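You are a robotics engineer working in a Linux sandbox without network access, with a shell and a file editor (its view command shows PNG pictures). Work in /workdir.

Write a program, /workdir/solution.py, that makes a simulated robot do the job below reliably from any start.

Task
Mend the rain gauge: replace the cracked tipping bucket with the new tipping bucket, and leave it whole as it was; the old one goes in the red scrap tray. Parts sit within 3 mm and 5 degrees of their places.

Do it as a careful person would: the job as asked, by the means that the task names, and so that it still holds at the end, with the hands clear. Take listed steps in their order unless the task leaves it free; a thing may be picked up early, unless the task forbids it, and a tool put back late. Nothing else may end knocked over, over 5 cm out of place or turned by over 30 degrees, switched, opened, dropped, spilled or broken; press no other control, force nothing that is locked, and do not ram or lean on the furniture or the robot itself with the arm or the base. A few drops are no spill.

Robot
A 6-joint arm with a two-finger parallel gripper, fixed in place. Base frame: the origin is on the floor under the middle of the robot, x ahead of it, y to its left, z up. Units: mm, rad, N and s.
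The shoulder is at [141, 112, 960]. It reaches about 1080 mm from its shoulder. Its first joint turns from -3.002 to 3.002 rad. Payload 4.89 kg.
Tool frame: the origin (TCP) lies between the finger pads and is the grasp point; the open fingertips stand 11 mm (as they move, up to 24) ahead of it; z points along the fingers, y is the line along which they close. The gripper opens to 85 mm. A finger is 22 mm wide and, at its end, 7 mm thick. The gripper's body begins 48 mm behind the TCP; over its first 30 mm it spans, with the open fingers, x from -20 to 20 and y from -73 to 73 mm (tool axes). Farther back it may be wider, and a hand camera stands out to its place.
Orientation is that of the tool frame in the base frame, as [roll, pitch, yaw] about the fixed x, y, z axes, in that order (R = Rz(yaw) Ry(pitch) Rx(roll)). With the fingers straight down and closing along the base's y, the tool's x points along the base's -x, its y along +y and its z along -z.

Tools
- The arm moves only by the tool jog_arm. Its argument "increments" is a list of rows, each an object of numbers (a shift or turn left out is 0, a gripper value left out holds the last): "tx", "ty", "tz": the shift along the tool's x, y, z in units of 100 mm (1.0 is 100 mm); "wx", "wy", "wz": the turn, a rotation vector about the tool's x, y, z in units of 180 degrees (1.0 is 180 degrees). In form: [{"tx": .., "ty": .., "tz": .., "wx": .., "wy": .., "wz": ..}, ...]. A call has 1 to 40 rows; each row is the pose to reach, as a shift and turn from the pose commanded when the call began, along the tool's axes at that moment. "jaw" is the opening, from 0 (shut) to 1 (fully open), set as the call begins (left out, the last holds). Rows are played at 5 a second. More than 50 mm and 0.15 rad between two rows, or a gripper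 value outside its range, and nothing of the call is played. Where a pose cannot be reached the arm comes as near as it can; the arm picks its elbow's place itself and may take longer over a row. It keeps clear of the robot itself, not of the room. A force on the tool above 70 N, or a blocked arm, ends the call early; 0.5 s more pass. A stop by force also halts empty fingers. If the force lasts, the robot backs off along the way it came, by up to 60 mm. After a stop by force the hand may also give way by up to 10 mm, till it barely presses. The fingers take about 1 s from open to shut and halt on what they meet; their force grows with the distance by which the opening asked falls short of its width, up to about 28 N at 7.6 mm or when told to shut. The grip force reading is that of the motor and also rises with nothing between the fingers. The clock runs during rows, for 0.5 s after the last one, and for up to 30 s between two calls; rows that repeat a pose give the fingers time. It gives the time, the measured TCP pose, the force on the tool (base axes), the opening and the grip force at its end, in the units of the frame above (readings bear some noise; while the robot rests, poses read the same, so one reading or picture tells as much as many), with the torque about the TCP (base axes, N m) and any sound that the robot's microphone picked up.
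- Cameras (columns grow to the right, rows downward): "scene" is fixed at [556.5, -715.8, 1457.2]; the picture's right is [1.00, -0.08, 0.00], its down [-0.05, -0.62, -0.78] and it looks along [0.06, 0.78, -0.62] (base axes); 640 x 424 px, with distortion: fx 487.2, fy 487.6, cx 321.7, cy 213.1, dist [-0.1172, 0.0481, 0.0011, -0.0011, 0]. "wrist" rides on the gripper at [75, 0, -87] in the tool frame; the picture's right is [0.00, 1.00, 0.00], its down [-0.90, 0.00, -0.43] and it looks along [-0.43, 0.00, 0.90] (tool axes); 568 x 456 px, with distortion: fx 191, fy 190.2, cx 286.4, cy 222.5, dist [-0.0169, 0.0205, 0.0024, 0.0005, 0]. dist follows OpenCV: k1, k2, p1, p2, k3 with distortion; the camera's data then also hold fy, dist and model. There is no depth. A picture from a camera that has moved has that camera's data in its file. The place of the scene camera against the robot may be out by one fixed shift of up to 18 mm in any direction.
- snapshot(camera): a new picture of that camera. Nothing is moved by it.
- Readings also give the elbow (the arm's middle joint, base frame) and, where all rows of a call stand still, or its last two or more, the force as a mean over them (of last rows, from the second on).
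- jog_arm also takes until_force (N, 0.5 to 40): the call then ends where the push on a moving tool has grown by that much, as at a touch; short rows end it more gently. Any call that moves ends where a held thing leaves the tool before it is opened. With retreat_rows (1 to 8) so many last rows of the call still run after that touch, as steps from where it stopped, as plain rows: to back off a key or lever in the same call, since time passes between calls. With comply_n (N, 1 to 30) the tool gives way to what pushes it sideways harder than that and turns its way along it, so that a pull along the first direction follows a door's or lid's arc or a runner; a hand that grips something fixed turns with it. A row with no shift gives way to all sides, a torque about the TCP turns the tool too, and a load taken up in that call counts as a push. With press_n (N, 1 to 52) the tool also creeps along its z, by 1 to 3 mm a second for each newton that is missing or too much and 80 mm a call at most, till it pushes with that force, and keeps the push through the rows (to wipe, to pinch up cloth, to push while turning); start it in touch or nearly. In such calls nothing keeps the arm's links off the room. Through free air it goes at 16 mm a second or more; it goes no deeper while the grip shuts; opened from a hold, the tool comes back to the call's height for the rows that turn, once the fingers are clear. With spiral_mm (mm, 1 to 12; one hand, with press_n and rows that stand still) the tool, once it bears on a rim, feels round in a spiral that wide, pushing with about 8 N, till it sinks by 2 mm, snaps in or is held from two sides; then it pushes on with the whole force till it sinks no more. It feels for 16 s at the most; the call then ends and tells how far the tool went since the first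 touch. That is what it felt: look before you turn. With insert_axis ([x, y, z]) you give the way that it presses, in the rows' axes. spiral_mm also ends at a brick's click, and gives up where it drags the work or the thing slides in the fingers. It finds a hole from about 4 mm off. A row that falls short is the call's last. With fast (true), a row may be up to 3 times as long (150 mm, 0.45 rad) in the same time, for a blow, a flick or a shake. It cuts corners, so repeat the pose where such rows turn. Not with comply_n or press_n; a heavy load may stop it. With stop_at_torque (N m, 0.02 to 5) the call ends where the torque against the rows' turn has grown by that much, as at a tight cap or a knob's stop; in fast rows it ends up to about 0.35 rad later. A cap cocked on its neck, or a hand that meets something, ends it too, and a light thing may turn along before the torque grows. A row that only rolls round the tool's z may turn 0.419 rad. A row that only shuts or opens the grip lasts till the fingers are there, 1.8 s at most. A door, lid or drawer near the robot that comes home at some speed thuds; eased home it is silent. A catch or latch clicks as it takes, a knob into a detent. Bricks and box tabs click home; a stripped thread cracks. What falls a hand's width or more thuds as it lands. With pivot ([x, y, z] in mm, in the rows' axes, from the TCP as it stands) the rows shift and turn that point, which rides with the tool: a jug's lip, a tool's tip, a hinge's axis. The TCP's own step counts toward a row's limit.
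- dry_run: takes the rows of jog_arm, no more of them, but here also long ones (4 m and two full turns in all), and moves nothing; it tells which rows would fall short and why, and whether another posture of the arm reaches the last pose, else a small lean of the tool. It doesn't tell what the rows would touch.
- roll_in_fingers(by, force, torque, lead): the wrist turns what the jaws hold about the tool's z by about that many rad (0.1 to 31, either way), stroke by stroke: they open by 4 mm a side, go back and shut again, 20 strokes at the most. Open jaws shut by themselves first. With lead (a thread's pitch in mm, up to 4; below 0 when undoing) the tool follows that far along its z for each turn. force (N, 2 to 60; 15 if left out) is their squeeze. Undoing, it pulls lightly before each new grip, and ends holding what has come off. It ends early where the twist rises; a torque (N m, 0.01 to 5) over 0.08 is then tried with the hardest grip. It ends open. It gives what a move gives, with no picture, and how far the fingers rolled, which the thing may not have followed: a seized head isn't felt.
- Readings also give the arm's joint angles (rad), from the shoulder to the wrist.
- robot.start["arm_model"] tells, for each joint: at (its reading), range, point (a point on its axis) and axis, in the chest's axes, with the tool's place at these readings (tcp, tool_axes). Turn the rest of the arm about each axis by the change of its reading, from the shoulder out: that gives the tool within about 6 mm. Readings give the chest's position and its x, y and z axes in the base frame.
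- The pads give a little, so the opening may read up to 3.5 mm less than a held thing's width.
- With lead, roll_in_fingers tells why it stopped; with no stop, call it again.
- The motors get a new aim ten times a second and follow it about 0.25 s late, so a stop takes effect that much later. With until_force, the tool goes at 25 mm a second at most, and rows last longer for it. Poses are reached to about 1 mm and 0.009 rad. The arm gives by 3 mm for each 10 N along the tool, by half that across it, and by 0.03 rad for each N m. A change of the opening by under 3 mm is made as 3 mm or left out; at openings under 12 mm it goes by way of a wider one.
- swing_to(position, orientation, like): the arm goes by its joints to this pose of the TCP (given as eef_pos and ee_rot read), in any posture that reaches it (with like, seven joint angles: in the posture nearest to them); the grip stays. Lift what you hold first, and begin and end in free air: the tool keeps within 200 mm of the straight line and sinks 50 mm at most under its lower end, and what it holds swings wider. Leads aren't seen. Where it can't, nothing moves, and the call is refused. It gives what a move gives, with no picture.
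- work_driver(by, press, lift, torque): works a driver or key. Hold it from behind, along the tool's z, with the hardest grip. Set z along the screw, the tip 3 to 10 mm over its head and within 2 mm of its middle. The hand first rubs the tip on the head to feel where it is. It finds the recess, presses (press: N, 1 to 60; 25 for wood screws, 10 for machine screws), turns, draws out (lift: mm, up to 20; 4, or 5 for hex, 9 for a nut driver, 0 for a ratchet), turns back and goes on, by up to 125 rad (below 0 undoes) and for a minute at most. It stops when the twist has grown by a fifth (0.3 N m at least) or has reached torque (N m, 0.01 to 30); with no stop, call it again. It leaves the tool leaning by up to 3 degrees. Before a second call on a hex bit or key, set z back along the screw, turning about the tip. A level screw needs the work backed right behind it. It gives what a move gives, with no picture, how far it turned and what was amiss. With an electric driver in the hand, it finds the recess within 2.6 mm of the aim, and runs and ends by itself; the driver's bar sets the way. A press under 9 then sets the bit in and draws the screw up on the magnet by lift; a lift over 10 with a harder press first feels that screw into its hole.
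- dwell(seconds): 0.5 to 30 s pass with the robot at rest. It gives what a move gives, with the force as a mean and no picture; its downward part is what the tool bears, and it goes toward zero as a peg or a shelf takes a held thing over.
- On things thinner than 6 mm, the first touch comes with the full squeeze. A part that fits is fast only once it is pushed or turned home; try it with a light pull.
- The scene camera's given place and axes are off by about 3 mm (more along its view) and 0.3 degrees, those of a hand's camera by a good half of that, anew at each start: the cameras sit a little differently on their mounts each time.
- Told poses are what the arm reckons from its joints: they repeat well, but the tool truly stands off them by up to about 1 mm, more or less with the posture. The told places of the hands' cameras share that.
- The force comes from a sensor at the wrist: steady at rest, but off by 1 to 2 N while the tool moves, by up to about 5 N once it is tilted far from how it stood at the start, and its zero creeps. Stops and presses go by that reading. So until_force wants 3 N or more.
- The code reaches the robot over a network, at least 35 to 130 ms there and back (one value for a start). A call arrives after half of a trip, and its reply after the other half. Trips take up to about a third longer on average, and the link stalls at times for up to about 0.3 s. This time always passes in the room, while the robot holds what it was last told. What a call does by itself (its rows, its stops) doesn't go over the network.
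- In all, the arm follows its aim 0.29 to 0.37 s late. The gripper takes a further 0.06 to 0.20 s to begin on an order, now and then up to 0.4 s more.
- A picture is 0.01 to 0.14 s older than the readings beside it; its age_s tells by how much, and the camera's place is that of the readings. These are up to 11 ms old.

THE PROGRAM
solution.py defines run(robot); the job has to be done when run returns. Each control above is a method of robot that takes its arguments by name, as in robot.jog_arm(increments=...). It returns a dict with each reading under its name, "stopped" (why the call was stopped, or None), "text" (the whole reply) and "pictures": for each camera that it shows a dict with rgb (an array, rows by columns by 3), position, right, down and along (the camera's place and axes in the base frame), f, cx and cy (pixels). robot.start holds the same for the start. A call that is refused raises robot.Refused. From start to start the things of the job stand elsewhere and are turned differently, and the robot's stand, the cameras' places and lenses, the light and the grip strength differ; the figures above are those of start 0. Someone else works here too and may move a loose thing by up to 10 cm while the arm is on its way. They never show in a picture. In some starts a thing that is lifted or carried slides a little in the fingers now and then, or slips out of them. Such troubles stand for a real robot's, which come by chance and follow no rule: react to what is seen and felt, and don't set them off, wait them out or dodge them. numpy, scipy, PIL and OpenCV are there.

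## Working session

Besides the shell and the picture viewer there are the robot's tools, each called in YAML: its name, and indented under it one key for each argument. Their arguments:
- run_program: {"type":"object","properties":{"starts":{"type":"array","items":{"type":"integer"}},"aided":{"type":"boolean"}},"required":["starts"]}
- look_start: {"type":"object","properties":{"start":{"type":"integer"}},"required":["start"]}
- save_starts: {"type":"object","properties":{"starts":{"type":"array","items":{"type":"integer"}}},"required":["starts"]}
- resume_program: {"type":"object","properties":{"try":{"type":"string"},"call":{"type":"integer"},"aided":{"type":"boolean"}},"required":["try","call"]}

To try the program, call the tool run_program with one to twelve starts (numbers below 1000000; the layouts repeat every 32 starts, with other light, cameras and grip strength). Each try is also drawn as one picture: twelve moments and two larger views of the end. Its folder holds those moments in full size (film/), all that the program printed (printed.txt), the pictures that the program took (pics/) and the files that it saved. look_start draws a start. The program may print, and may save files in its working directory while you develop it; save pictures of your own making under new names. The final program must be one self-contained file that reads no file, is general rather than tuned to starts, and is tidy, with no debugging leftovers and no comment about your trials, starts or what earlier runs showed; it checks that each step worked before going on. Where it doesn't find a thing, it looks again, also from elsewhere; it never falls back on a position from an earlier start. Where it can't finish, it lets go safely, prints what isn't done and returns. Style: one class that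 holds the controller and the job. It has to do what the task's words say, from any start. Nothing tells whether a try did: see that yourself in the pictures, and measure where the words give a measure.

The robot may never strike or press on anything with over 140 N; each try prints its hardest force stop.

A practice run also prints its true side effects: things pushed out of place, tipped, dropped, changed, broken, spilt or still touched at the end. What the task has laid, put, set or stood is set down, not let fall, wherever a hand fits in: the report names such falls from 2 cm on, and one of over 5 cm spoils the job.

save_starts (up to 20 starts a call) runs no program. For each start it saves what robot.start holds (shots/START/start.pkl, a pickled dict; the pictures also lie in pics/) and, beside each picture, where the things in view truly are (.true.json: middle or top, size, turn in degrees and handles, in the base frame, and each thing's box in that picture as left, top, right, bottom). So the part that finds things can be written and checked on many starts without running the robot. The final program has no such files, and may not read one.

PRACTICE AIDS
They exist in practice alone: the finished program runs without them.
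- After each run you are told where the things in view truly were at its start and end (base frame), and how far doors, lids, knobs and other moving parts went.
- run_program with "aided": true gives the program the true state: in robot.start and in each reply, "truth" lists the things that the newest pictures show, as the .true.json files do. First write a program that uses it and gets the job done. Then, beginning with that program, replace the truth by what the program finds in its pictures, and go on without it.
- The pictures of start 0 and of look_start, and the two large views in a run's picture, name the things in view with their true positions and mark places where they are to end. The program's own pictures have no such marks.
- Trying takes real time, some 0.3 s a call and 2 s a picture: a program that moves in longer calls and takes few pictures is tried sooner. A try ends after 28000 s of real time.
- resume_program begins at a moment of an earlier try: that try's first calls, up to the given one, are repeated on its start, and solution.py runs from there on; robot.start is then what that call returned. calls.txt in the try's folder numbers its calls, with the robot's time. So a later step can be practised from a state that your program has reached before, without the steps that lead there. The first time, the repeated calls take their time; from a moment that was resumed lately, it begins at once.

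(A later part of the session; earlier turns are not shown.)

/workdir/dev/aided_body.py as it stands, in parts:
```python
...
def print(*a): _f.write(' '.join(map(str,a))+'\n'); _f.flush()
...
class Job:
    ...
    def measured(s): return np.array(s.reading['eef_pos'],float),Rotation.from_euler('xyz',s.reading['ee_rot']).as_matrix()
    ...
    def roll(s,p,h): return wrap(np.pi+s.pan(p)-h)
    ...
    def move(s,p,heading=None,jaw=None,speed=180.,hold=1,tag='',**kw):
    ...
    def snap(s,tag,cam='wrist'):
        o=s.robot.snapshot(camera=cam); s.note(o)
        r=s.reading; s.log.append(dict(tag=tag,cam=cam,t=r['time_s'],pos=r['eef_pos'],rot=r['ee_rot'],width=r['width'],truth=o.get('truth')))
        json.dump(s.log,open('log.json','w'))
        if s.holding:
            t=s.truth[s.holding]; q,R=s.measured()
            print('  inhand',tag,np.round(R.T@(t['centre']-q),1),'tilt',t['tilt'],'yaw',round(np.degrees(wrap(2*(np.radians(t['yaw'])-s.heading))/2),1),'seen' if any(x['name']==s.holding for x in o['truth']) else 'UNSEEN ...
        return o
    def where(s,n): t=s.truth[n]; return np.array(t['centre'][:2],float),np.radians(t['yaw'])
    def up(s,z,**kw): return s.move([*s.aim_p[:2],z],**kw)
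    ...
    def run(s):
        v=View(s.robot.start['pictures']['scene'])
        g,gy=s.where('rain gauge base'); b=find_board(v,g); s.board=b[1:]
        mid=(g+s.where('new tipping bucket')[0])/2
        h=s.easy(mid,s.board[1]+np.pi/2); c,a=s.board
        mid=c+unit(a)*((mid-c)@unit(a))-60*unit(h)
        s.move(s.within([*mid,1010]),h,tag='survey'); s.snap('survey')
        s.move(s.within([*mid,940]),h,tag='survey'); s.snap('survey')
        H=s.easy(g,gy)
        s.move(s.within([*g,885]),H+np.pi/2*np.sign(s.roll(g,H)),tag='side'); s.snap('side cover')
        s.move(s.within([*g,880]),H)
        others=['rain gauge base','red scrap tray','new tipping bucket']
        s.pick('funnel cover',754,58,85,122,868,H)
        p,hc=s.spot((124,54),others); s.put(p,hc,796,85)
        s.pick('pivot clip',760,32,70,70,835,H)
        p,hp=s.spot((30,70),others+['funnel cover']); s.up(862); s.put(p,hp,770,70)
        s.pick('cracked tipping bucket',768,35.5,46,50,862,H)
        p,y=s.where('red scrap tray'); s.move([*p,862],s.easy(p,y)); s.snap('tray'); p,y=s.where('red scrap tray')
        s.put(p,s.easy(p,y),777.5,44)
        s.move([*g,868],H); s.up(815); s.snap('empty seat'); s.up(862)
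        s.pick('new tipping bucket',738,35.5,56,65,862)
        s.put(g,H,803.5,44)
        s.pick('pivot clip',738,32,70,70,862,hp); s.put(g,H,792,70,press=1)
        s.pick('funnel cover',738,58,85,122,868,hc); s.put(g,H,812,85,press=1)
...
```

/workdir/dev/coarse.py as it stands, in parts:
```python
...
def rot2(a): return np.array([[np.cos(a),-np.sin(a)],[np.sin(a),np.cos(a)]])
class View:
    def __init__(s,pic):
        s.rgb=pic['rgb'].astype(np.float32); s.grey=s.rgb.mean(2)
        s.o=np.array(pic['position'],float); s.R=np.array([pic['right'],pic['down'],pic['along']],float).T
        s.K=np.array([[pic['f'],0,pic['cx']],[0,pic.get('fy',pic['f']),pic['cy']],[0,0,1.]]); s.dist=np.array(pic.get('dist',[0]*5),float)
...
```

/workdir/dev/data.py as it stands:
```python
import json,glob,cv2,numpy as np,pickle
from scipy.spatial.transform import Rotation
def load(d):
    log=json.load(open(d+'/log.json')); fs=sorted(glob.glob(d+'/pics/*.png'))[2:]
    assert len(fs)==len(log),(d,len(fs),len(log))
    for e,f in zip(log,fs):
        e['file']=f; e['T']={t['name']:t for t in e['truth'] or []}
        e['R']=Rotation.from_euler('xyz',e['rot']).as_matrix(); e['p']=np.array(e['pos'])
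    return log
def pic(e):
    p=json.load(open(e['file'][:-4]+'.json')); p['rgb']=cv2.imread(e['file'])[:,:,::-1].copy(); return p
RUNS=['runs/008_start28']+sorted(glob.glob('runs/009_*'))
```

View /tmp/v.png

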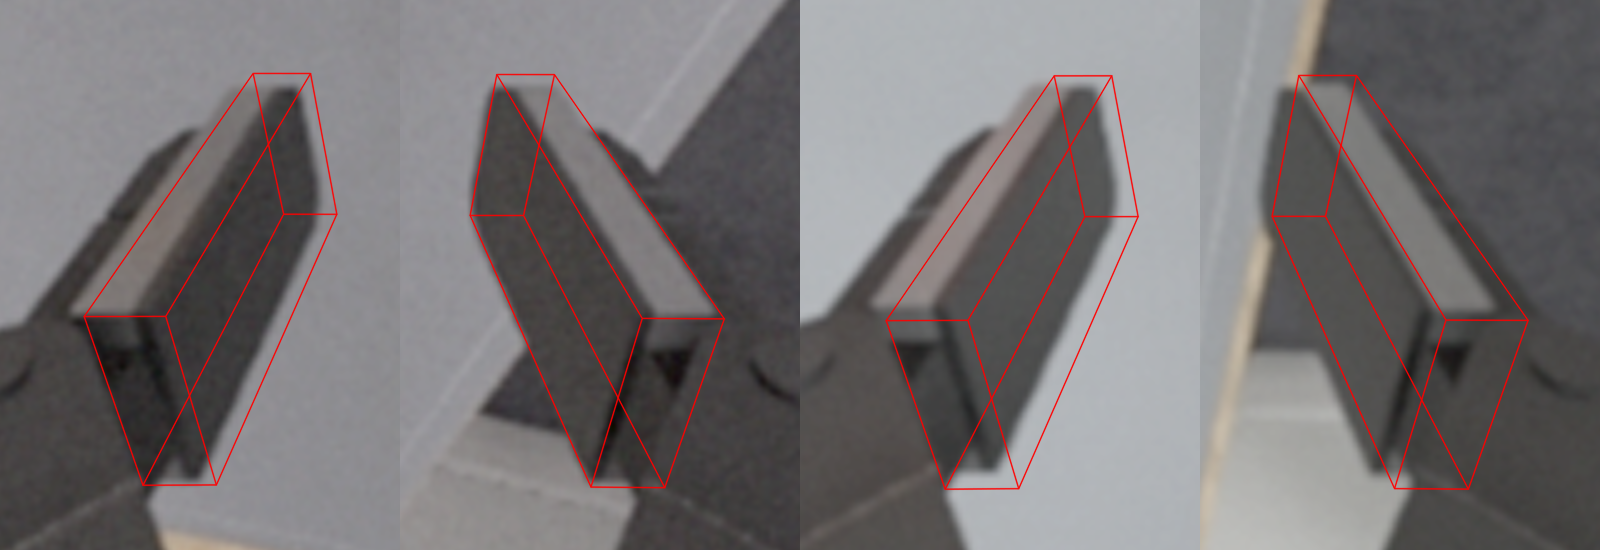

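```bash
cd /workdir
cat > dev/fit.py <<'E'
import numpy as np, cv2
from scipy.spatial.transform import Rotation
from scipy.ndimage import map_coordinates, gaussian_filter1d
def rotation(v): return Rotation.from_rotvec(v).as_matrix()
class Pose:
    def __init__(s,p,R): s.p=np.array(p,float); s.R=np.array(R,float)
    def __matmul__(s,o):
        return Pose(s.p+s.R@o.p,s.R@o.R) if isinstance(o,Pose) else np.asarray(o)@s.R.T+s.p
    def inv(s): return Pose(-s.R.T@s.p,s.R.T)
    def moved(s,d): return s@Pose(d[:3],rotation(d[3:6]))
    @property
    def yaw(s): return np.arctan2(s.R[1,0],s.R[0,0])
def flat(xy,z,yaw): return Pose([xy[0],xy[1],z],rotation([0,0,yaw]))
def box(x,y,z): return np.array([[a,b,c] for a in x for b in y for c in z],float)
def prism(xz,y): return np.array([[a,b,c] for a,c in xz for b in y],float)
def tip(w): return 11+np.sqrt(57.2**2-(w/2-5)**2)-np.sqrt(57.2**2-37.5**2)
def gripper(w):
    t=tip(w); out=[box((-40,24),(-75,75),(-46,-70))]
    for s in(-1,1):
        out.append(box((-11.5,11.5),(s*w/2,s*(w/2+7.5)),(t,t-38)))
        out.append(box((-8,8),(s*(w/2+6),s*(w/2+16)),(t-12,t-38)))
        out.append(box((-14,14),(s*(w/2+6),s*(w/2+34)),(t-30,t-58)))
        out.append(np.r_[box((-20,20),(s*(w/2+1),s*(w/2+15)),(t-37,t-48)),box((-20,20),(s*6,s*20),(-58,-66))])
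    return out
class View:
    def __init__(s,pic,tool=None,width=85):
        s.rgb=pic['rgb'].astype(np.float32); s.told=Pose(pic['position'],np.array([pic['right'],pic['down'],pic['along']],float).T)
        s.f=np.array([pic['f'],pic.get('fy',pic['f'])]); s.c=np.array([pic['cx'],pic['cy']]); s.dist=np.array(pic.get('dist',[0]*5),float)
        s.pose=s.told; s.tool=tool; s.width=width
    def project(s,P,pose=None):
        pose=pose or s.pose
        c=(P-pose.p)@pose.R; z=np.maximum(c[...,2],1.); x=np.clip(c[...,0]/z,-2.5,2.5); y=np.clip(c[...,1]/z,-2.5,2.5)
        k1,k2,p1,p2,k3=s.dist; r=x*x+y*y; g=1+r*(k1+r*(k2+r*k3))
        return np.stack([x*g+2*p1*x*y+p2*(r+2*x*x),y*g+p1*(r+2*y*y)+2*p2*x*y],-1)*s.f+s.c
    def mask(s,solids,grow=0):
        m=np.zeros(s.rgb.shape[:2],np.uint8)
        for b in solids: cv2.fillConvexPoly(m,np.int32(np.round(cv2.convexHull(np.float32(s.project(b)))*8)),1,shift=3)
        return cv2.dilate(m,np.ones((2*grow+1,)*2,np.uint8))>0
    def hidden(s,solids=()):
        return s.mask([s.tool@b for b in gripper(s.width)]+list(solids),3)
    def feature(s,kind):
        r,g,b=np.moveaxis(s.rgb,2,0)
        if kind=='dark': return -(r+g+b)/3
        if kind=='blue': return 255*(b-r)/(b+r+30)
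        if kind=='red': return 255*(r-g)/(r+g+30)
        if kind=='yellow': return 255*(g-b)/(g+b+30)
    def plan(s,frame,half,res):
        X,Y=np.meshgrid(np.arange(-half[0],half[0]+res/2,res),-np.arange(-half[1],half[1]+res/2,res))
        uv=s.project(frame@np.dstack([X,Y,X*0])).astype(np.float32)
        return cv2.remap(s.rgb,uv[...,0],uv[...,1],cv2.INTER_CUBIC)
def outline(view,solids,pose,hidden,step=2.):
    """points (part frame) on the silhouette, with the outward normals in the picture"""
    hulls=[]; pts=[]; nrm=[]; own=[]
    for k,b in enumerate(solids):
        uv=view.project(pose@b); i=cv2.convexHull(np.float32(uv),returnPoints=False)[:,0]; j=np.roll(i,-1)
        e=uv[j]-uv[i]; L=np.linalg.norm(e,axis=1); n=np.c_[e[:,1],-e[:,0]]/np.maximum(L,1e-6)[:,None]
        n*=np.sign(((uv[i]-uv[i].mean(0))*n).sum())
        hulls.append((n,(n*uv[i]).sum(1)))
        for a,c,l,m in zip(i,j,L,n):
            if l<4: continue
            t=np.linspace(1.5/l,1-1.5/l,int(min(l,400)/step))[:,None]
            pts.append(b[a]+t*(b[c]-b[a])); nrm.append(np.tile(m,(len(t),1))); own.append(np.full(len(t),k))
    if not pts: return np.zeros((0,3)),np.zeros((0,2))
    pts,nrm,own=map(np.concatenate,(pts,nrm,own)); uv=view.project(pose@pts)
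    h,w=hidden.shape; keep=(uv>4).all(1)&(uv<[w-5,h-5]).all(1)
    keep[keep]=~hidden[np.int32(uv[keep,1]+.5),np.int32(uv[keep,0]+.5)]
    for k,(n,d) in enumerate(hulls):
        for out in(.5,1.5): keep&=(own==k)|(((uv+out*nrm)@n.T-d).max(1)>0)
    return pts[keep],nrm[keep]
def edges(img,uv,n,reach):
    s=np.arange(-reach-2,reach+2.01,.25); t=np.c_[-n[:,1],n[:,0]]
    prof=0
    for a in(-.8,0,.8):
        q=uv[:,None]+a*t[:,None]+s[:,None]*n[:,None]; prof=prof+map_coordinates(img,[q[...,1],q[...,0]],order=1,mode='nearest')/3
    g=-4*gaussian_filter1d(prof,2.6,axis=1,order=1,mode='nearest')
    sc=g*np.exp(-.5*(s/(1.5*reach))**2); sc[:,abs(s)>reach]=-1e9
    sc[:,1:-1][(g[:,1:-1]<g[:,2:])|(g[:,1:-1]<g[:,:-2])]=-1e9
    i=np.clip(sc.argmax(1),1,len(s)-2); r=np.arange(len(i)); a,b,c=g[r,i-1],g[r,i],g[r,i+1]
    off=s[i]+.25*np.clip(.5*(a-c)/np.minimum(a-2*b+c,-1e-6),-.5,.5)
    return off,np.where(sc[r,i]>0,b,0)
def fit(views,solids,kind,pose,sigma,mount=None,msig=None,reaches=(6,4,3,2,1.5,1.5),occ=(),bias=0.,minstr=4):
    x=np.zeros(13); sig=np.r_[sigma,msig if msig is not None else [1e-6]*6,max(bias,1e-6)]; mount=np.zeros(6) if mount is None else mount
    imgs=[v.feature(kind) for v in views]
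    for reach in reaches:
        obs=[]
        for v,img in zip(views,imgs):
            v.pose=v.told.moved(mount+x[6:12]); P=pose.moved(x)
            pts,n=outline(v,solids,P,v.hidden(occ)); uv=v.project(P@pts); off,st=edges(img,uv,n,reach)
            obs.append((v,pts,n,(uv*n).sum(1)+off,st))
        def res(x): return np.concatenate([(v.project(pose.moved(x)@pts,v.told.moved(mount+x[6:12]))*n).sum(1)+x[12]-t for v,pts,n,t,st in obs])
        st=np.concatenate([o[4] for o in obs]); w0=np.clip(st/minstr-1,0,1)
        r=res(x); J=np.stack([(res(x+np.eye(13)[k]*1e-4)-r)/1e-4*sig[k] for k in range(13)],1)
        y0=x/sig; y=y0.copy()
        for it in range(6):
            e=r+J@(y-y0); w=w0/(1+(e/(reach/3))**2)**2*.5
            y=np.linalg.solve(J.T@(J*w[:,None])+np.eye(13),J.T@(w*(J@y0-r)))
        x=y*sig
    e=res(x); good=(abs(e)<.8)&(w0>.5)
    per=[]; k=0
    for o in obs: m=slice(k,k+len(o[1])); k+=len(o[1]); per.append((len(o[1]),round(good[m].mean(),2) if len(o[1]) else 0,round(float(np.sqrt(np.mean(e[m][good[m]]**2))),2) if good[m].any() else 0))
    for v in views: v.pose=v.told.moved(mount+x[6:12])
    return pose.moved(x),mount+x[6:12],dict(per=per,bias=round(x[12],2),x=x,good=good.mean() if len(good) else 0,obs=obs,e=e,cov=np.sqrt(np.diag(np.linalg.inv(J.T@(J*w[:,None])+np.eye(13))))*sig)
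def draw(v,solids,pose,S=4,pad=15,occ=(),gamma=.7,size=None):
    pts,n=outline(v,solids,pose,v.hidden(occ),1.5); uv=v.project(pose@pts)
    al=v.project(pose@np.concatenate(solids)); lo=np.maximum(np.int32(al.min(0))-pad,0); hi=np.int32(al.max(0))+pad
    if size: c=(lo+hi)//2; lo=np.maximum(c-np.array(size)//2,0); hi=lo+size
    im=cv2.resize((255*(v.rgb[lo[1]:hi[1],lo[0]:hi[0],::-1]/255)**gamma).astype(np.uint8),None,fx=S,fy=S,interpolation=cv2.INTER_CUBIC)
    for q in (uv-lo+.5)*S-.5: cv2.circle(im,tuple(np.int32(q*16)),12,(0,0,255),-1,cv2.LINE_AA,4)
    return im
def tile(ims,cols):
    h=max(i.shape[0] for i in ims); w=max(i.shape[1] for i in ims)
    ims=[cv2.copyMakeBorder(i,0,h-i.shape[0],0,w-i.shape[1],0) for i in ims]
    while len(ims)%cols: ims.append(ims[0]*0)
    return np.vstack([np.hstack(ims[i:i+cols]) for i in range(0,len(ims),cols)])
E
cat >> dev/data.py <<'E'
from fit import *
np.set_printoptions(precision=2,suppress=True,linewidth=200)
def view(e): return View(pic(e),Pose(e['p'],e['R']),e['width'])
def tagged(log,tag,k=0):
    m=[e for e in log if e['tag']==tag]; return m[k] if len(m)>k else None
def true(e,n):
    t=e['T'][n]; return flat(t['centre'],t['foot_top_z'][0],np.radians(t['yaw']))
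E
cat > /tmp/a.py <<'E'
import sys; sys.path.insert(0,'dev')
from data import *
out={}
for L,W in ((119,49),(120,50),(119.2,49.2)):
  RIM=[box((-L/2,L/2),(-W/2,W/2),(80,))]
  print(L,W)
  for d in RUNS:
    log=load(d); es=[tagged(log,t) for t in('side cover','high funnel cover','look funnel cover','at funnel cover')]
    vs=[view(e) for e in es]; T=true(es[0],'funnel cover')
    P,m,info=fit(vs,RIM,'dark',T,[3,3,.01,.002,.002,.03],msig=[2,2,2,.003,.003,.003],bias=.3)
    if L==119 or d in RUNS[:4]: print(d[-7:],(P.p-T.p),np.degrees(P.yaw-T.yaw).round(2),m[:3],m[3:]*1000,info['bias'],[tuple(map(float,p[1:])) for p in info['per']])
    if L==119 and d==RUNS[0]: cv2.imwrite('/tmp/v.png',tile([draw(v,RIM,P,3) for v in (vs[0],vs[2],vs[3])],3))
E
python3 /tmp/a.py
```

```text
119 49
start28 [ 0.53 -0.11  0.  ] 0.27 [0.51 0.4  1.41] [-1.28  2.64  1.18] -0.38 [(1.0, 0.13), (1.0, 0.2), (1.0, 0.2), (1.0, 0.16)]
_start1 [-1.19 -1.18 -0.  ] -0.6 [ 0.71  1.7  -1.39] [-1.59  3.66  1.46] -0.17 [(1.0, 0.18), (0.99, 0.3), (0.99, 0.24), (0.97, 0.15)]
start12 [-0.72 -0.06 -0.  ] -0.41 [ 1.45  0.26 -0.06] [-1.01  1.41  0.33] -0.5 [(1.0, 0.2), (0.99, 0.3), (1.0, 0.23), (0.96, 0.18)]
start17 [0.   0.09 0.  ] 0.06 [-0.42  0.77  1.79] [-2.19  3.27  1.69] -0.29 [(1.0, 0.19), (1.0, 0.24), (1.0, 0.24), (1.0, 0.2)]
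start18 [ 0.33 -0.64  0.  ] 0.41 [1.39 0.89 3.  ] [ 0.11 -0.09 -0.22] -0.12 [(1.0, 0.18), (1.0, 0.21), (1.0, 0.25), (1.0, 0.12)]
_start2 [-0.01 -0.04  0.  ] -0.05 [ 1.23 -0.08  0.25] [-2.05  3.04  1.19] -0.3 [(1.0, 0.16), (0.95, 0.34), (1.0, 0.31), (0.99, 0.17)]
start29 [-0.37  0.57 -0.  ] -0.12 [-0.87  2.14 -0.71] [-4.4   1.53  0.85] -0.22 [(1.0, 0.11), (1.0, 0.23), (1.0, 0.26), (1.0, 0.13)]
_start3 [-0.48 -0.35  0.  ] 0.24 [1.29 0.93 2.8 ] [0.55 0.59 0.08] -0.36 [(1.0, 0.17), (1.0, 0.32), (1.0, 0.2), (1.0, 0.19)]
_start4 [-0.55  0.32 -0.  ] 0.17 [ 0.23 -0.14 -3.12] [-2.57 -0.29 -0.17] -0.24 [(1.0, 0.15), (1.0, 0.17), (1.0, 0.16), (1.0, 0.12)]
_start5 [ 0.32 -0.29 -0.  ] -0.08 [-2.86  0.18 -1.39] [-2.74  2.48  1.74] -0.19 [(1.0, 0.14), (1.0, 0.33), (0.98, 0.26), (1.0, 0.16)]
_start6 [ 0.05 -0.84 -0.  ] 0.17 [-1.25 -0.51 -1.17] [0.22 2.91 1.63] -0.29 [(1.0, 0.1), (1.0, 0.24), (0.99, 0.22), (1.0, 0.18)]
120 50
start28 [ 0.49 -0.09  0.  ] 0.27 [0.57 0.12 0.33] [-2.31  2.2   0.98] -0.64 [(1.0, 0.1), (1.0, 0.28), (0.99, 0.28), (0.99, 0.15)]
_start1 [-1.19 -1.17 -0.  ] -0.61 [ 0.77  1.46 -2.55] [-2.45  3.19  1.22] -0.41 [(1.0, 0.14), (0.96, 0.33), (0.97, 0.27), (0.98, 0.16)]
start12 [-0.82  0.04 -0.  ] -0.35 [ 1.61 -0.15 -1.38] [-2.28 -0.17 -0.47] -0.63 [(1.0, 0.11), (0.79, 0.33), (0.96, 0.39), (0.96, 0.18)]
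start17 [-0.05 -0.03  0.  ] 0.09 [-0.25  0.39  0.53] [-3.28  1.5   0.82] -0.45 [(1.0, 0.11), (0.92, 0.35), (0.92, 0.34), (1.0, 0.17)]
119.2 49.2
start28 [ 0.52 -0.11  0.  ] 0.27 [0.51 0.35 1.2 ] [-1.5   2.62  1.17] -0.44 [(1.0, 0.12), (1.0, 0.21), (1.0, 0.21), (1.0, 0.16)]
_start1 [-1.19 -1.18 -0.  ] -0.6 [ 0.71  1.65 -1.62] [-1.79  3.63  1.44] -0.22 [(1.0, 0.17), (0.99, 0.3), (0.99, 0.24), (0.97, 0.15)]
start12 [-0.73 -0.06 -0.  ] -0.41 [ 1.46  0.19 -0.3 ] [-1.27  1.32  0.28] -0.54 [(1.0, 0.19), (0.98, 0.31), (1.0, 0.25), (0.96, 0.18)]
start17 [0.   0.08 0.  ] 0.06 [-0.42  0.71  1.56] [-2.42  3.19  1.65] -0.35 [(1.0, 0.18), (1.0, 0.24), (1.0, 0.24), (1.0, 0.19)]
```

```bash
cd /workdir; sed -i "s/s.c=np.array(\[pic\['cx'\],pic\['cy'\]\])/s.c=np.array([pic['cx'],pic['cy']])-.5/" dev/fit.py
cat >> dev/data.py <<'E'
RIM=[box((-59.5,59.5),(-24.5,24.5),(80,))]
def calib(log):
    es=[tagged(log,t) for t in('side cover','high funnel cover','look funnel cover','at funnel cover')]
    vs=[view(e) for e in es]; T=true(es[0],'funnel cover')
    h=np.arctan2(es[2]['R'][1,0],es[2]['R'][0,0])
    P,m,info=fit(vs,RIM,'dark',flat(T.p,754,h),[3,3,.01,.002,.002,.03],msig=[2,2,2,.002,.002,.002],bias=.3)
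    return P,m,info
def cview(e,m): v=view(e); v.pose=v.told.moved(m); return v
E
cat > /tmp/a.py <<'E'
import sys; sys.path.insert(0,'dev')
from data import *
acc=[];acc2=[]
for d in RUNS:
    log=load(d); P,m,info=calib(log)
    k=0; row=[]
    for v,pts,n,t,st in info['obs']:
        e=info['e'][k:k+len(pts)]-info['x'][12]; k+=len(pts)
        row.append([-np.median(e[q]) if q.sum()>3 else np.nan for q in (pts[:,0]>59.4,pts[:,0]<-59.4,pts[:,1]>24.4,pts[:,1]<-24.4)])
    print(d[-7:],m[:3],m[3:]*1000,np.array(row)[[0,2,3]].ravel())
    e=tagged(log,'empty seat')
    if e: acc.append(cview(e,m).plan(P@Pose([0,0,6],np.eye(3)),(66,30),.08))
im=np.mean(acc,0); g=im.mean(2)
X=np.arange(-66,66.04,.08); Y=-np.arange(-30,30.04,.08)
def edges1(p,A):
    d=gaussian_filter1d(p,2,order=1); i=[k for k in range(1,len(d)-1) if abs(d[k])>.5 and abs(d[k])>=abs(d[k-1]) and abs(d[k])>abs(d[k+1])]
    return [(round(A[k],2),round(float(d[k]),1)) for k in i]
print([(float(a),b) for a,b in edges1(g[abs(Y)<8].mean(0),X)])
print([(float(a),b) for a,b in edges1(g[:,(X>37)&(X<52)].mean(1),Y)])
print([(float(a),b) for a,b in edges1(g[:,(X<-37)&(X>-52)].mean(1),Y)])
cv2.imwrite('/tmp/v.png',np.clip(im[:,:,::-1],0,255).astype(np.uint8))
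E
python3 /tmp/a.py
```

```text
start28 [0.4  0.28 1.39] [0.39 0.75 0.34] [-0.45 -0.45 -0.25 -0.28 -0.45 -0.37 -0.31 -0.57 -0.34   nan -0.32 -0.24]
_start1 [ 0.64  1.57 -1.41] [0.04 1.45 0.59] [-0.17 -0.18  0.05 -0.03 -0.38 -0.26 -0.14 -0.28 -0.14   nan -0.18 -0.04]
start12 [ 1.28  0.15 -0.06] [ 0.54 -0.04 -0.17] [-0.5  -0.52 -0.24 -0.35 -0.66 -0.57 -0.78 -0.63 -0.49   nan -0.37 -0.37]
start17 [-0.52  0.66  1.75] [-0.42  1.22  0.66] [-0.23 -0.21 -0.06 -0.14 -0.43 -0.49 -0.37 -0.49 -0.26   nan -0.21 -0.11]
start18 [1.27 0.72 2.96] [ 1.43 -1.31 -0.7 ] [-0.14 -0.11 -0.    0.15 -0.26 -0.34 -0.28 -0.14 -0.04   nan  0.02 -0.11]
_start2 [ 1.21 -0.18  0.24] [-0.45  1.08  0.43] [-0.3  -0.3  -0.22 -0.16 -0.11 -0.62 -0.52 -0.51 -0.3    nan -0.26 -0.17]
start29 [-1.02  2.11 -0.73] [-2.1  -0.03  0.07] [-0.21 -0.19 -0.11 -0.14 -0.25 -0.3  -0.2  -0.49 -0.26   nan -0.17 -0.12]
_start3 [1.07 0.76 2.8 ] [ 1.62 -0.73 -0.43] [-0.35 -0.33 -0.12 -0.22 -0.49 -0.35 -0.61 -0.4  -0.28   nan -0.17 -0.26]
_start4 [ 0.01 -0.21 -3.15] [-0.69 -1.45 -0.69] [-0.18 -0.22  0.03 -0.18 -0.33 -0.38 -0.33 -0.29 -0.24   nan -0.11 -0.27]
_start5 [-3.01  0.08 -1.43] [-0.98  0.75  0.61] [-0.25 -0.21  0.05 -0.13 -0.38 -0.29 -0.04 -0.48 -0.2    nan -0.2  -0.05]
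_start6 [-1.28 -0.66 -1.19] [1.46 0.98 0.57] [-0.3  -0.33 -0.23 -0.2  -0.44 -0.44 -0.29 -0.46 -0.16   nan -0.26 -0.14]
[(-57.44, 3.0), (-52.08, -5.9), (-49.76, 6.7), (-47.84, -5.6), (-45.92, 5.9), (-43.84, -6.4), (-41.76, 6.4), (-40.0, -6.5), (-37.84, 6.9), (-33.92, -1.2), (-29.84, -0.5), (-27.84, 1.2), (26.64, -1.3), (32.0, 1.3), (36.24, 0.6), (37.84, -9.2), (39.76, 8.8), (41.84, -10.3), (43.76, 9.0), (45.84, -9.5), (47.68, 9.6), (49.76, -9.6), (51.68, 10.6), (57.12, -1.3), (58.88, -1.6), (60.88, 0.5), (61.68, -1.3), (62.88, 5.1)]
[(25.44, -5.1), (22.4, 2.5), (12.88, -4.7), (-12.96, 4.4), (-22.64, -1.9), (-25.6, -3.1)]
[(25.36, 1.6), (22.48, 1.8), (12.88, -3.7), (-12.88, 3.8), (-22.56, -1.9), (-25.52, -1.6)]
```

View /tmp/v.png

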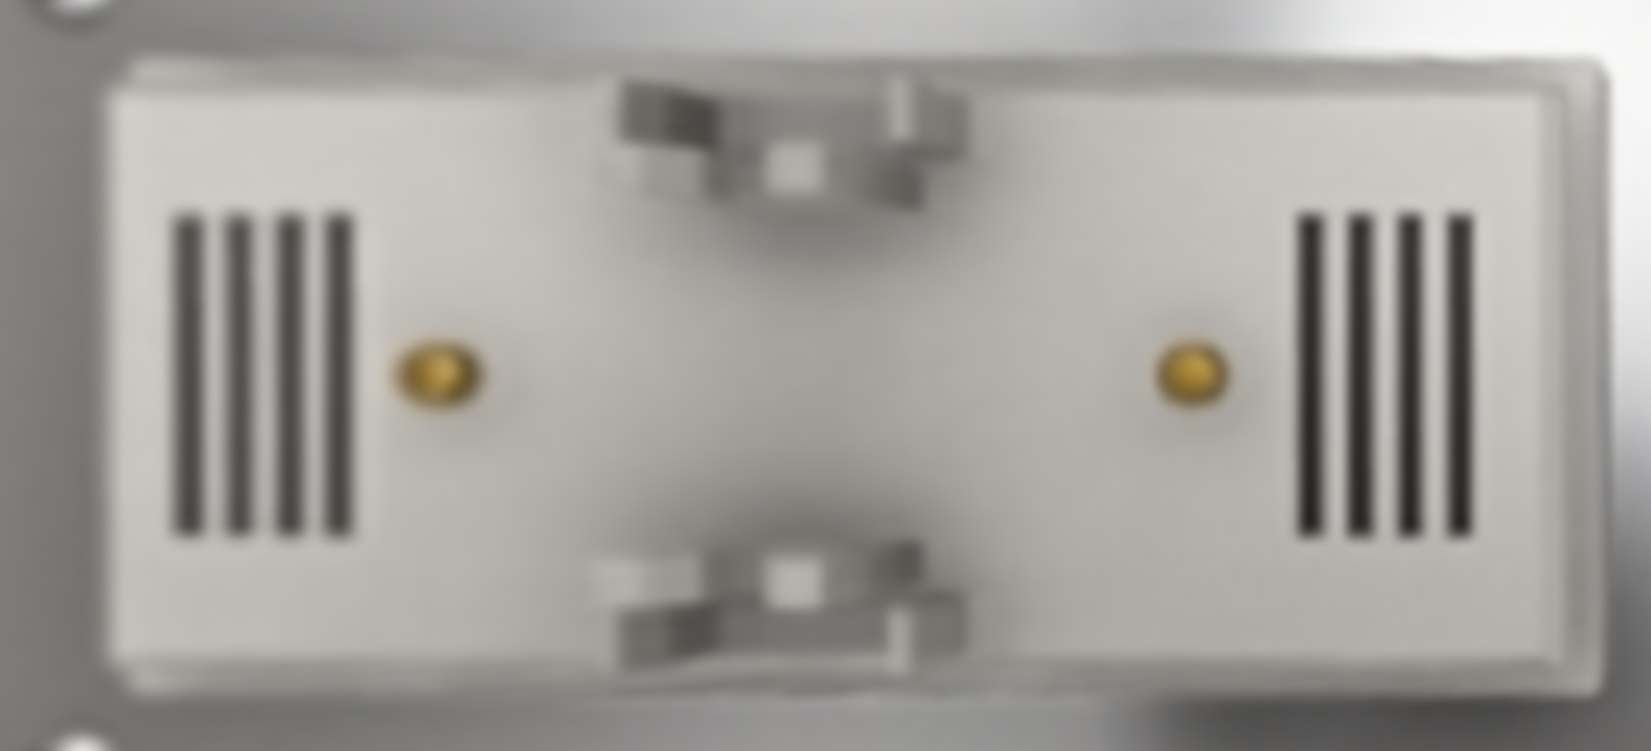

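```bash
cd /workdir
cat >> dev/data.py <<'E'
SLITS=[box((s*(x-1),s*(x+1)),(-13,13),(0,)) for s in(-1,1) for x in(39,43,47,51)]
CLIP=[box((-8,8),(-23,23),(36,42))]+[box((-8,8),(s*19.5,s*23),(0,42)) for s in(-1,1)]
SIDE=[(-36,0),(36,0),(36,3),(4,23),(-4,23),(-36,3)]
BUCKET=[box((-36,36),(-12,12),(0,1.5)),box((-.75,.75),(-12,12),(0,23))]+[prism(SIDE,(s*10.5,s*12)) for s in(-1,1)]
def head(e): return np.arctan2(e['R'][1,0],e['R'][0,0])
E
sed -i 's/^RIM=.*/RIM=[box((-59.8,59.8),(-24.8,24.8),(80,))]/' dev/data.py
cat > /tmp/a.py <<'E'
import sys; sys.path.insert(0,'dev')
from data import *
ims=[];ims2=[]
for d in RUNS:
    log=load(d); P,m,info=calib(log)
    e=tagged(log,'empty seat')
    if not e: continue
    S,_,i=fit([view(e)],SLITS,'dark',P@Pose([0,0,6],np.eye(3)),[2,2,2,.002,.002,.03],mount=m,reaches=(1.5,1.5,1.2),bias=.3)
    print(d[-7:],(P.inv()@S).p,np.degrees((P.inv()@S).yaw).round(2),i['per'],i['bias'],info['bias'])
    if d[-2:] in('28','t5'):
      for tag,k in(('look pivot clip',1),('at pivot clip',1),('lifted pivot clip',1)):
        e=tagged(log,tag,k); v=view(e); T=true(e,'pivot clip'); T=flat(T.p,T.p[2],head(e))
        C,_,i=fit([v],CLIP,'blue',T,[2,2,.7,.003,.003,.03],mount=m); print('  clip',C.p-T.p,i['per'])
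        ims.append(draw(v,CLIP,C,5,size=(104,84)))
      for tag,k in(('look new tipping bucket',0),('at new tipping bucket',0),('lifted new tipping bucket',0)):
        e=tagged(log,tag,k); v=view(e); T=true(e,'new tipping bucket'); T=flat(T.p,T.p[2],head(e))
        C,_,i=fit([v],BUCKET,'dark',T,[2,2,.7,.003,.003,.03],mount=m); print('  bucket',C.p-T.p,i['per'])
        ims2.append(draw(v,BUCKET,C,5,size=(56,110),gamma=.5))
cv2.imwrite('/tmp/v.png',tile(ims,3));cv2.imwrite('/tmp/v2.png',tile(ims2,6))
E
python3 /tmp/a.py
```

```text
start28 [-0.07 -0.    5.95] 0.02 [(243, np.float64(1.0), 0.12)] 0.01 -0.54
  clip [-0.34 -0.98 -0.59] [(138, np.float64(0.88), 0.38)]
  clip [-0.3  -0.67 -1.35] [(204, np.float64(0.82), 0.32)]
  clip [ 0.28 -0.9  -0.25] [(102, np.float64(0.72), 0.33)]
  bucket [ 0.19 -0.6  -0.13] [(107, np.float64(0.6), 0.43)]
  bucket [ 0.23 -0.85 -0.29] [(120, np.float64(0.72), 0.36)]
  bucket [ 0.11 -0.44 -0.13] [(70, np.float64(0.9), 0.26)]
start12 [-0.2   0.    6.06] -0.01 [(243, np.float64(1.0), 0.13)] -0.03 -0.62
start17 [ 0.22 -0.    5.88] 0.08 [(245, np.float64(1.0), 0.12)] -0.01 -0.43
start18 [-0.06  0.    5.74] -0.05 [(248, np.float64(1.0), 0.1)] 0.03 -0.26
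_start2 [ 0.1  -0.    6.15] 0.02 [(242, np.float64(1.0), 0.12)] -0.02 -0.46
start29 [ 0.15 -0.    6.2 ] -0.06 [(241, np.float64(1.0), 0.12)] -0.0 -0.39
_start5 [0.27 0.   6.19] 0.03 [(240, np.float64(1.0), 0.11)] 0.02 -0.35
  clip [ 0.93  0.75 -0.33] [(139, np.float64(0.76), 0.3)]
  clip [ 0.92  0.36 -0.67] [(202, np.float64(0.63), 0.2)]
  clip [ 0.04 -0.07 -0.11] [(99, np.float64(0.52), 0.27)]
  bucket [ 0.76  0.05 -0.32] [(107, np.float64(0.94), 0.3)]
  bucket [ 0.6   0.06 -0.35] [(114, np.float64(0.87), 0.2)]
  bucket [ 0.53 -0.44 -0.07] [(69, np.float64(0.83), 0.12)]
_start6 [0.02 0.   6.17] -0.04 [(241, np.float64(1.0), 0.11)] 0.02 -0.45
```

View /tmp/v.png

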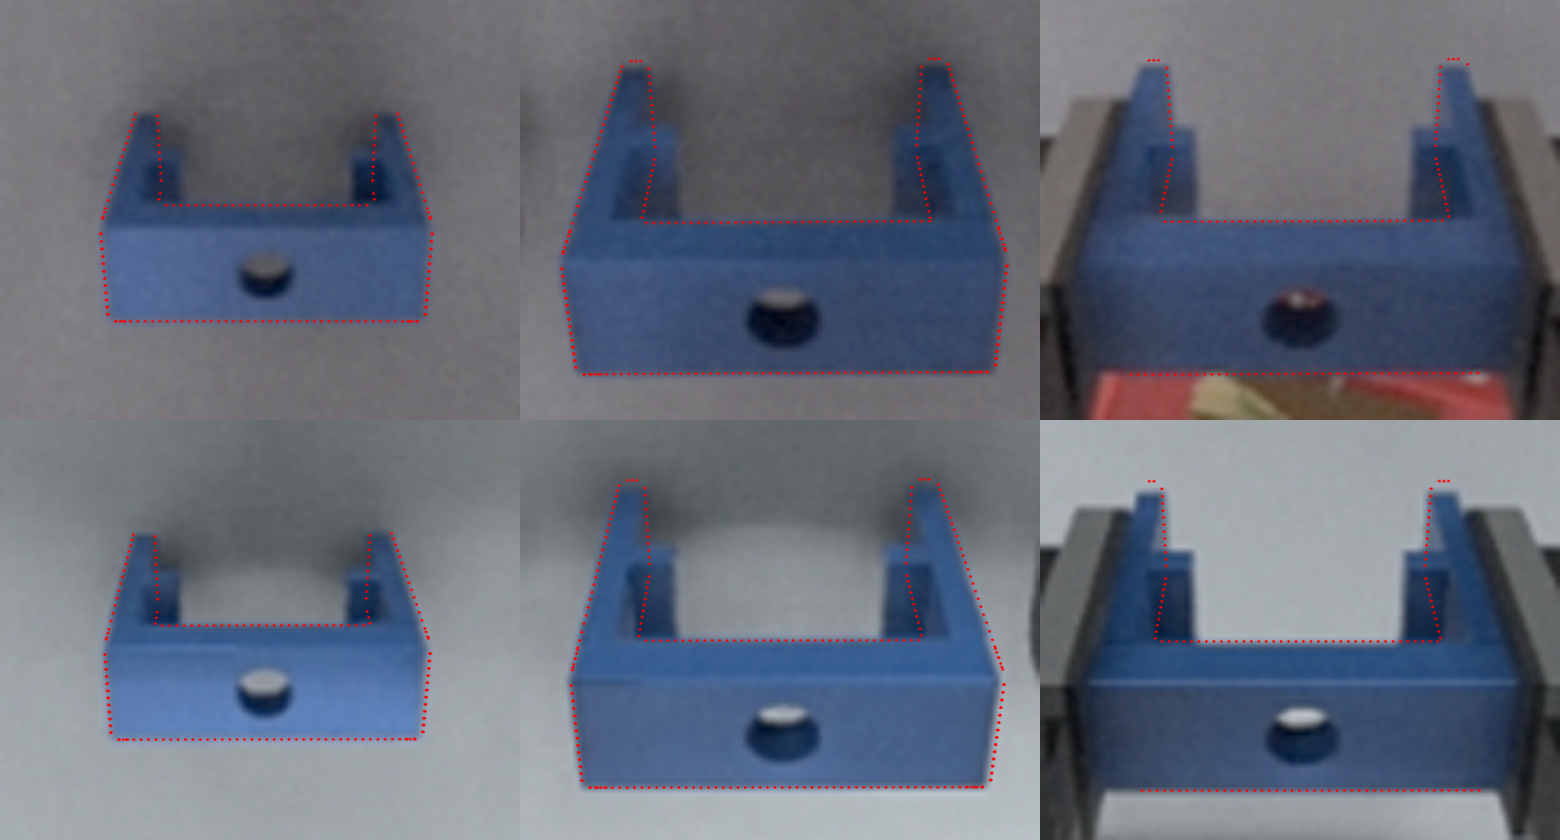

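View /tmp/v2.png

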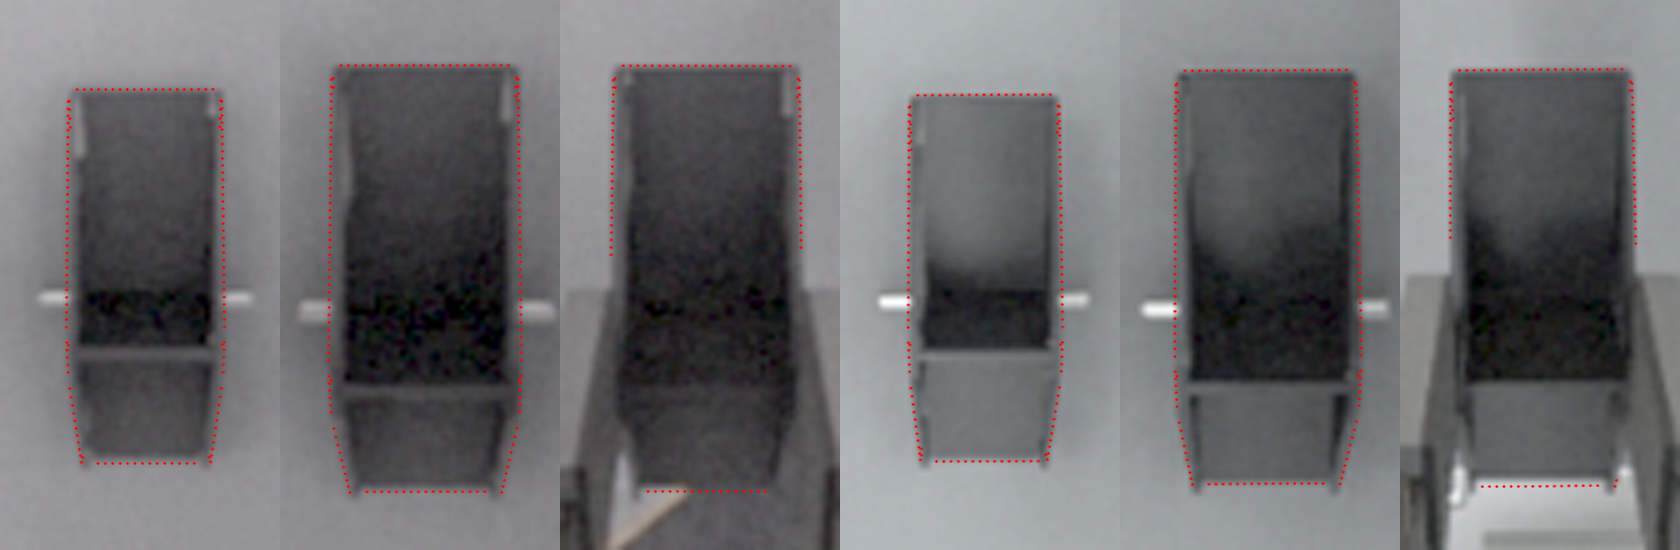

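```bash
cd /workdir; cat > /tmp/a.py <<'E'
import sys; sys.path.insert(0,'dev')
from data import *
def clip(q):
    hx,bar,inner,kin,k0,k1,fx,fz,kx=q
    leg=[(-fx,0),(fx,0),(hx,fz),(hx,42),(-hx,42),(-hx,fz)]
    return [box((-hx,hx),(-23,23),(bar,42))]+[prism(leg,(s*inner,s*23)) for s in(-1,1)]+[box((-kx,kx),(s*kin,s*22),(k0,k1)) for s in(-1,1)]
def bucket(q):
    L,fl,e,top,w=q
    S=[(-L,0),(L,0),(L,e),(top,23),(-top,23),(-L,e)]
    return [box((-L,L),(-w,w),(0,fl)),box((-.75,.75),(-w,w),(0,23))]+[prism(S,(s*(w-1.5),s*w)) for s in(-1,1)]
def tune(model,q,name,kind,tags,steps):
    items=[]
    for d in RUNS:
        log=load(d)
        if len(log)<50: continue
        P,m,info=calib(log)
        for tag,k in tags:
            e=tagged(log,tag,k); v=view(e); T=true(e,name); T=flat(T.p,T.p[2],head(e))
            C,_,i=fit([v],model(q),kind,T,[2,2,.4,.002,.002,.03],mount=m); items.append([v,m,C,v.feature(kind),v.hidden(),T])
    def cost(q):
        c=0
        for v,m,C,img,hid,T in items:
            pts,n=outline(v,model(q),C,hid); off,st=edges(img,v.project(C@pts),n,2); c+=np.mean(np.minimum(abs(off+B),1))
        return c/len(items)
    q=np.array(q,float); B=0
    for rnd in range(4):
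        best=cost(q)
        for k in range(len(q)):
            for s in(1,-1):
                while True:
                    r=q.copy(); r[k]+=s*steps[k]; c=cost(r)
                    if c<best-1e-4: best,q=c,r
                    else: break
        bs=[];zs=[]
        for it in items:
            it[2],_,i=fit([it[0]],model(q),kind,Pose([*it[2].p[:2],it[5].p[2]],flat([0,0],0,it[2].yaw).R),[2,2,.4,.002,.002,.03],mount=it[1],reaches=(2,1.5),bias=.3); bs.append(i['bias']); zs.append(it[2].p[2]-it[5].p[2])
        B=-np.mean(bs)
        print(q,round(best,3),'bias',np.mean(bs).round(2),np.std(bs).round(2),'z',np.mean(zs).round(2),np.std(zs).round(2),flush=True)
tune(clip,[8,36,19,14,16.5,19.5,6.5,3,8],'pivot clip','blue',[('look pivot clip',1),('at pivot clip',1)],[.1,.2,.2,.2,.4,.4,.25,.5,.4])
tune(bucket,[36,1.5,3,4,12],'new tipping bucket','dark',[('look new tipping bucket',0),('at new tipping bucket',0)],[.1,.3,.5,.5,.1])
E
time python3 /tmp/a.py
```

```text
[ 7.9 36.  19.4 14.  17.3 19.5  6.5  3.   8. ] 0.363 bias -0.14 0.07 z -0.16 0.07
[ 7.9 35.8 19.4 14.  16.9 19.5  6.5  3.   8. ] 0.316 bias -0.19 0.08 z -0.18 0.08
[ 7.9 35.6 19.6 14.  16.9 19.5  6.5  3.   8. ] 0.297 bias -0.23 0.09 z -0.21 0.09
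[ 7.9  35.6  19.6  14.   16.5  19.5   6.75  3.    8.  ] 0.278 bias -0.24 0.09 z -0.22 0.09
[35.9  0.9  3.   2.5 12. ] 0.328 bias -0.01 0.05 z 0.0 0.02
[35.9  0.9  3.   2.  12. ] 0.32 bias -0.01 0.05 z 0.01 0.02
[35.9  0.9  3.5  2.  12. ] 0.32 bias -0.02 0.05 z 0.0 0.02
[35.9  0.9  3.5  2.  12. ] 0.319 bias -0.02 0.05 z 0.0 0.02
real	0m14.739s
user	0m14.522s
sys	0m0.260s
```

```bash
cd /workdir
python3 - <<'E'
import re
s=open('dev/data.py').read()
s=re.sub(r'CLIP=.*',"CLIP=[box((-8,8),(-23,23),(35.8,42))]+[prism([(-6.6,0),(6.6,0),(8,3),(8,42),(-8,42),(-8,3)],(s*19.3,s*23)) for s in(-1,1)]+[box((-8,8),(s*14,s*22),(16.6,19.5)) for s in(-1,1)]",s)
s=re.sub(r'SIDE=.*',"SIDE=[(-36,0),(36,0),(36,3.5),(3,23),(-3,23),(-36,3.5)]",s).replace("(-12,12),(0,1.5)","(-12,12),(0,1)")
open('dev/data.py','w').write(s)
import sys; sys.path.insert(0,'dev')
from data import *
d='runs/009_start2'; log=load(d); P,m,info=calib(log); print(P.p,P.yaw,m)
calls=[l.split() for l in open(d+'/calls.txt') if l[0].isdigit()]
snaps=[c[0] for c in calls if c[3]=='snapshot']
for c,e in zip(snaps,log):
    if e['tag'].startswith(('hover','carried')): print(c,e['tag'],e['pos'])
import pickle; pickle.dump((P.p,P.yaw,m),open('/tmp/c2.pkl','wb'))
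E
```

```text
[341.01 693.   754.  ] -2.5304843047306864 [ 1.2  -0.23 -0.43 -0.    0.    0.  ]
21 carried funnel cover [525.5, 661.0, 867.4]
23 hover funnel cover [525.6, 661.2, 808.0]
45 carried pivot clip [320.5, 357.6, 861.7]
47 hover pivot clip [320.1, 358.0, 783.6]
70 carried cracked tipping bucket [497.9, 461.0, 862.5]
72 hover cracked tipping bucket [497.8, 461.0, 792.3]
97 carried new tipping bucket [341.8, 693.3, 862.1]
99 hover new tipping bucket [341.3, 693.1, 817.9]
120 carried pivot clip [341.7, 692.7, 862.1]
122 hover pivot clip [342.1, 693.0, 806.2]
146 carried funnel cover [340.6, 693.5, 867.5]
148 hover funnel cover [341.1, 693.1, 824.2]
```

```bash
cd /workdir; cat > dev/e5.py <<'E'
import builtins
def run(robot):
    j=Job(robot); g=np.array([341.0,693.0]); H=-2.5305
    z=robot.start['width']
    name,hover,home,offs={24:('new tipping bucket',815,803.2,[(0,0),(1,0),(2,0),(3,0),(-1,0),(-2,0),(-3,0),(0,.5),(0,1),(0,1.5),(0,2),(0,-.5),(0,-1),(0,-1.5),(0,-2)]),
       46:('pivot clip',812,794.2,[(0,0),(.5,0),(1,0),(1.5,0),(2,0),(3,0),(-.5,0),(-1,0),(-1.5,0),(-2,0),(-3,0),(0,.5),(0,1),(0,1.5),(0,2),(0,-.5),(0,-1),(0,-1.5),(0,-2)]),
       54:('funnel cover',824,814,[(0,0),(1,0),(2,0),(3,0),(-1,0),(-2,0),(-3,0),(0,.7),(0,1.4),(0,2.1),(0,-.7),(0,-1.4),(0,-2.1)])}[round(z)]
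    j.holding=name
    j.move([*g,hover],H,speed=40)
    for o in offs:
        p=g+rot2(H)@o
        j.move([*p,hover],H); a=rot2(H).T@(j.measured()[0][:2]-g)
        r=j.move([*p,home],H,until_force=3,speed=8); q=j.measured()[0]
        j.snap('x'); t=j.truth[name]
        builtins.print(o,'hover',a.round(1),'end',(rot2(H).T@(q[:2]-g)).round(1),'dz',round(q[2]-home,1),'STOP' if r['stopped'] else '',(rot2(H).T@r['contact_force'][:2]).round(1),r['contact_force'][2],'inhand z',round(q[2]-t['centre'][2]),t['tilt'])
        j.up(hover)
E
(sed '/^if __name__/,$d' dev/coarse.py; sed '/^def run/,$d' dev/aided_body.py; cat dev/e5.py) > solution.py
```

```text
(no output)
```

resume_program:
  try: "009_start2"
  call: 97
  aided: true

```text
start 2: the program ran to its end; ended at 197 s after 61 calls; force stops 0; side effects: rg bucket is still touched; picture: runs/010_start2/film.png
truly, at the start (base frame, mm): rain gauge base middle [341.0, 693.0, 757.0], turned -145.0 degrees; new tipping bucket middle [319.0, 487.0, 749.0], turned -53.0 degrees; funnel cover middle [341.0, 693.0, 794.0], turned -145.0 degrees; scrap top [498.0, 461.0, 742.0], turned -90.0 degrees
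truly, at the end (base frame, mm): rain gauge base middle [341.0, 693.0, 757.0], turned -145.0 degrees; new tipping bucket middle [340.0, 695.0, 791.0], turned -145.0 degrees; pivot clip middle [320.0, 358.0, 759.0], turned -89.0 degrees; funnel cover middle [526.0, 661.0, 778.0], turned -89.0 degrees; cracked tipping bucket middle [498.0, 462.0, 753.0], turned -90.0 degrees; grey kit board middle [407.0, 721.0, 734.0], turned -90.0 degrees; red scrap tray middle [498.0, 461.0, 753.0], turned -90.0 degrees; leaflet middle [716.0, 721.0, 863.0], turned -89.0 degrees
(0, 0) hover [0.3 0. ] end [0.3 0. ] dz 0.4  [-0.6  0.5] 0.1 inhand z 25 0
(1, 0) hover [ 1.5 -0.1] end [1.1 0.1] dz 0.1  [-1.1  0. ] -0.1 inhand z 23 0
(2, 0) hover [ 2.  -0.1] end [1.8 0.1] dz 3.3 STOP [-1.3  0.2] 0.3 inhand z 24 0
(3, 0) hover [ 2.9 -0.1] end [ 2.5 -0.1] dz 4.1 STOP [-0.9  0.3] 0.6 inhand z 23 0
(-1, 0) hover [-0.3  0.1] end [0.1 0.1] dz 3.0 STOP [-0.5  0.3] -0.2 inhand z 24 0
(-2, 0) hover [-2.1 -0.1] end [-0.9 -0.2] dz 4.4 STOP [-0.2  0.2] 0.4 inhand z 24 0
(-3, 0) hover [-2.2 -0.4] end [-3.2 -0.4] dz 6.8 STOP [-0.5 -0.4] -0.3 inhand z 24 0
(0, 0.5) hover [0.3 0.2] end [0.4 0.4] dz 0.1  [-0.6  0.5] 0.4 inhand z 24 0
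(0, 1) hover [0.4 1.3] end [0.6 1.2] dz 0.2  [0.  0.4] -0.6 inhand z 24 0
(0, 1.5) hover [0.4 1.2] end [0.8 1.1] dz -0.1  [-0.1  0.2] 0.6 inhand z 24 0
(0, 2) hover [-0.1  2.4] end [-0.2  2.3] dz 8.1 STOP [-1.1 -0.2] 0.3 inhand z 24 0
(0, -0.5) hover [-0.2 -1. ] end [ 0.7 -0.5] dz -0.1  [-0.2  0.2] 0.1 inhand z 24 0
(0, -1) hover [ 0.8 -0.7] end [ 0.8 -0.7] dz -0.1  [-0.2  0.2] 1.4 inhand z 24 0
(0, -1.5) hover [ 0.5 -1.8] end [ 0.4 -1.9] dz 8.4 STOP [-0.9  0.3] 0.3 inhand z 24 0
(0, -2) hover [ 0.2 -2. ] end [ 0.  -1.9] dz 8.2 STOP [-0.1  0.1] 0.4 inhand z 23 0
```

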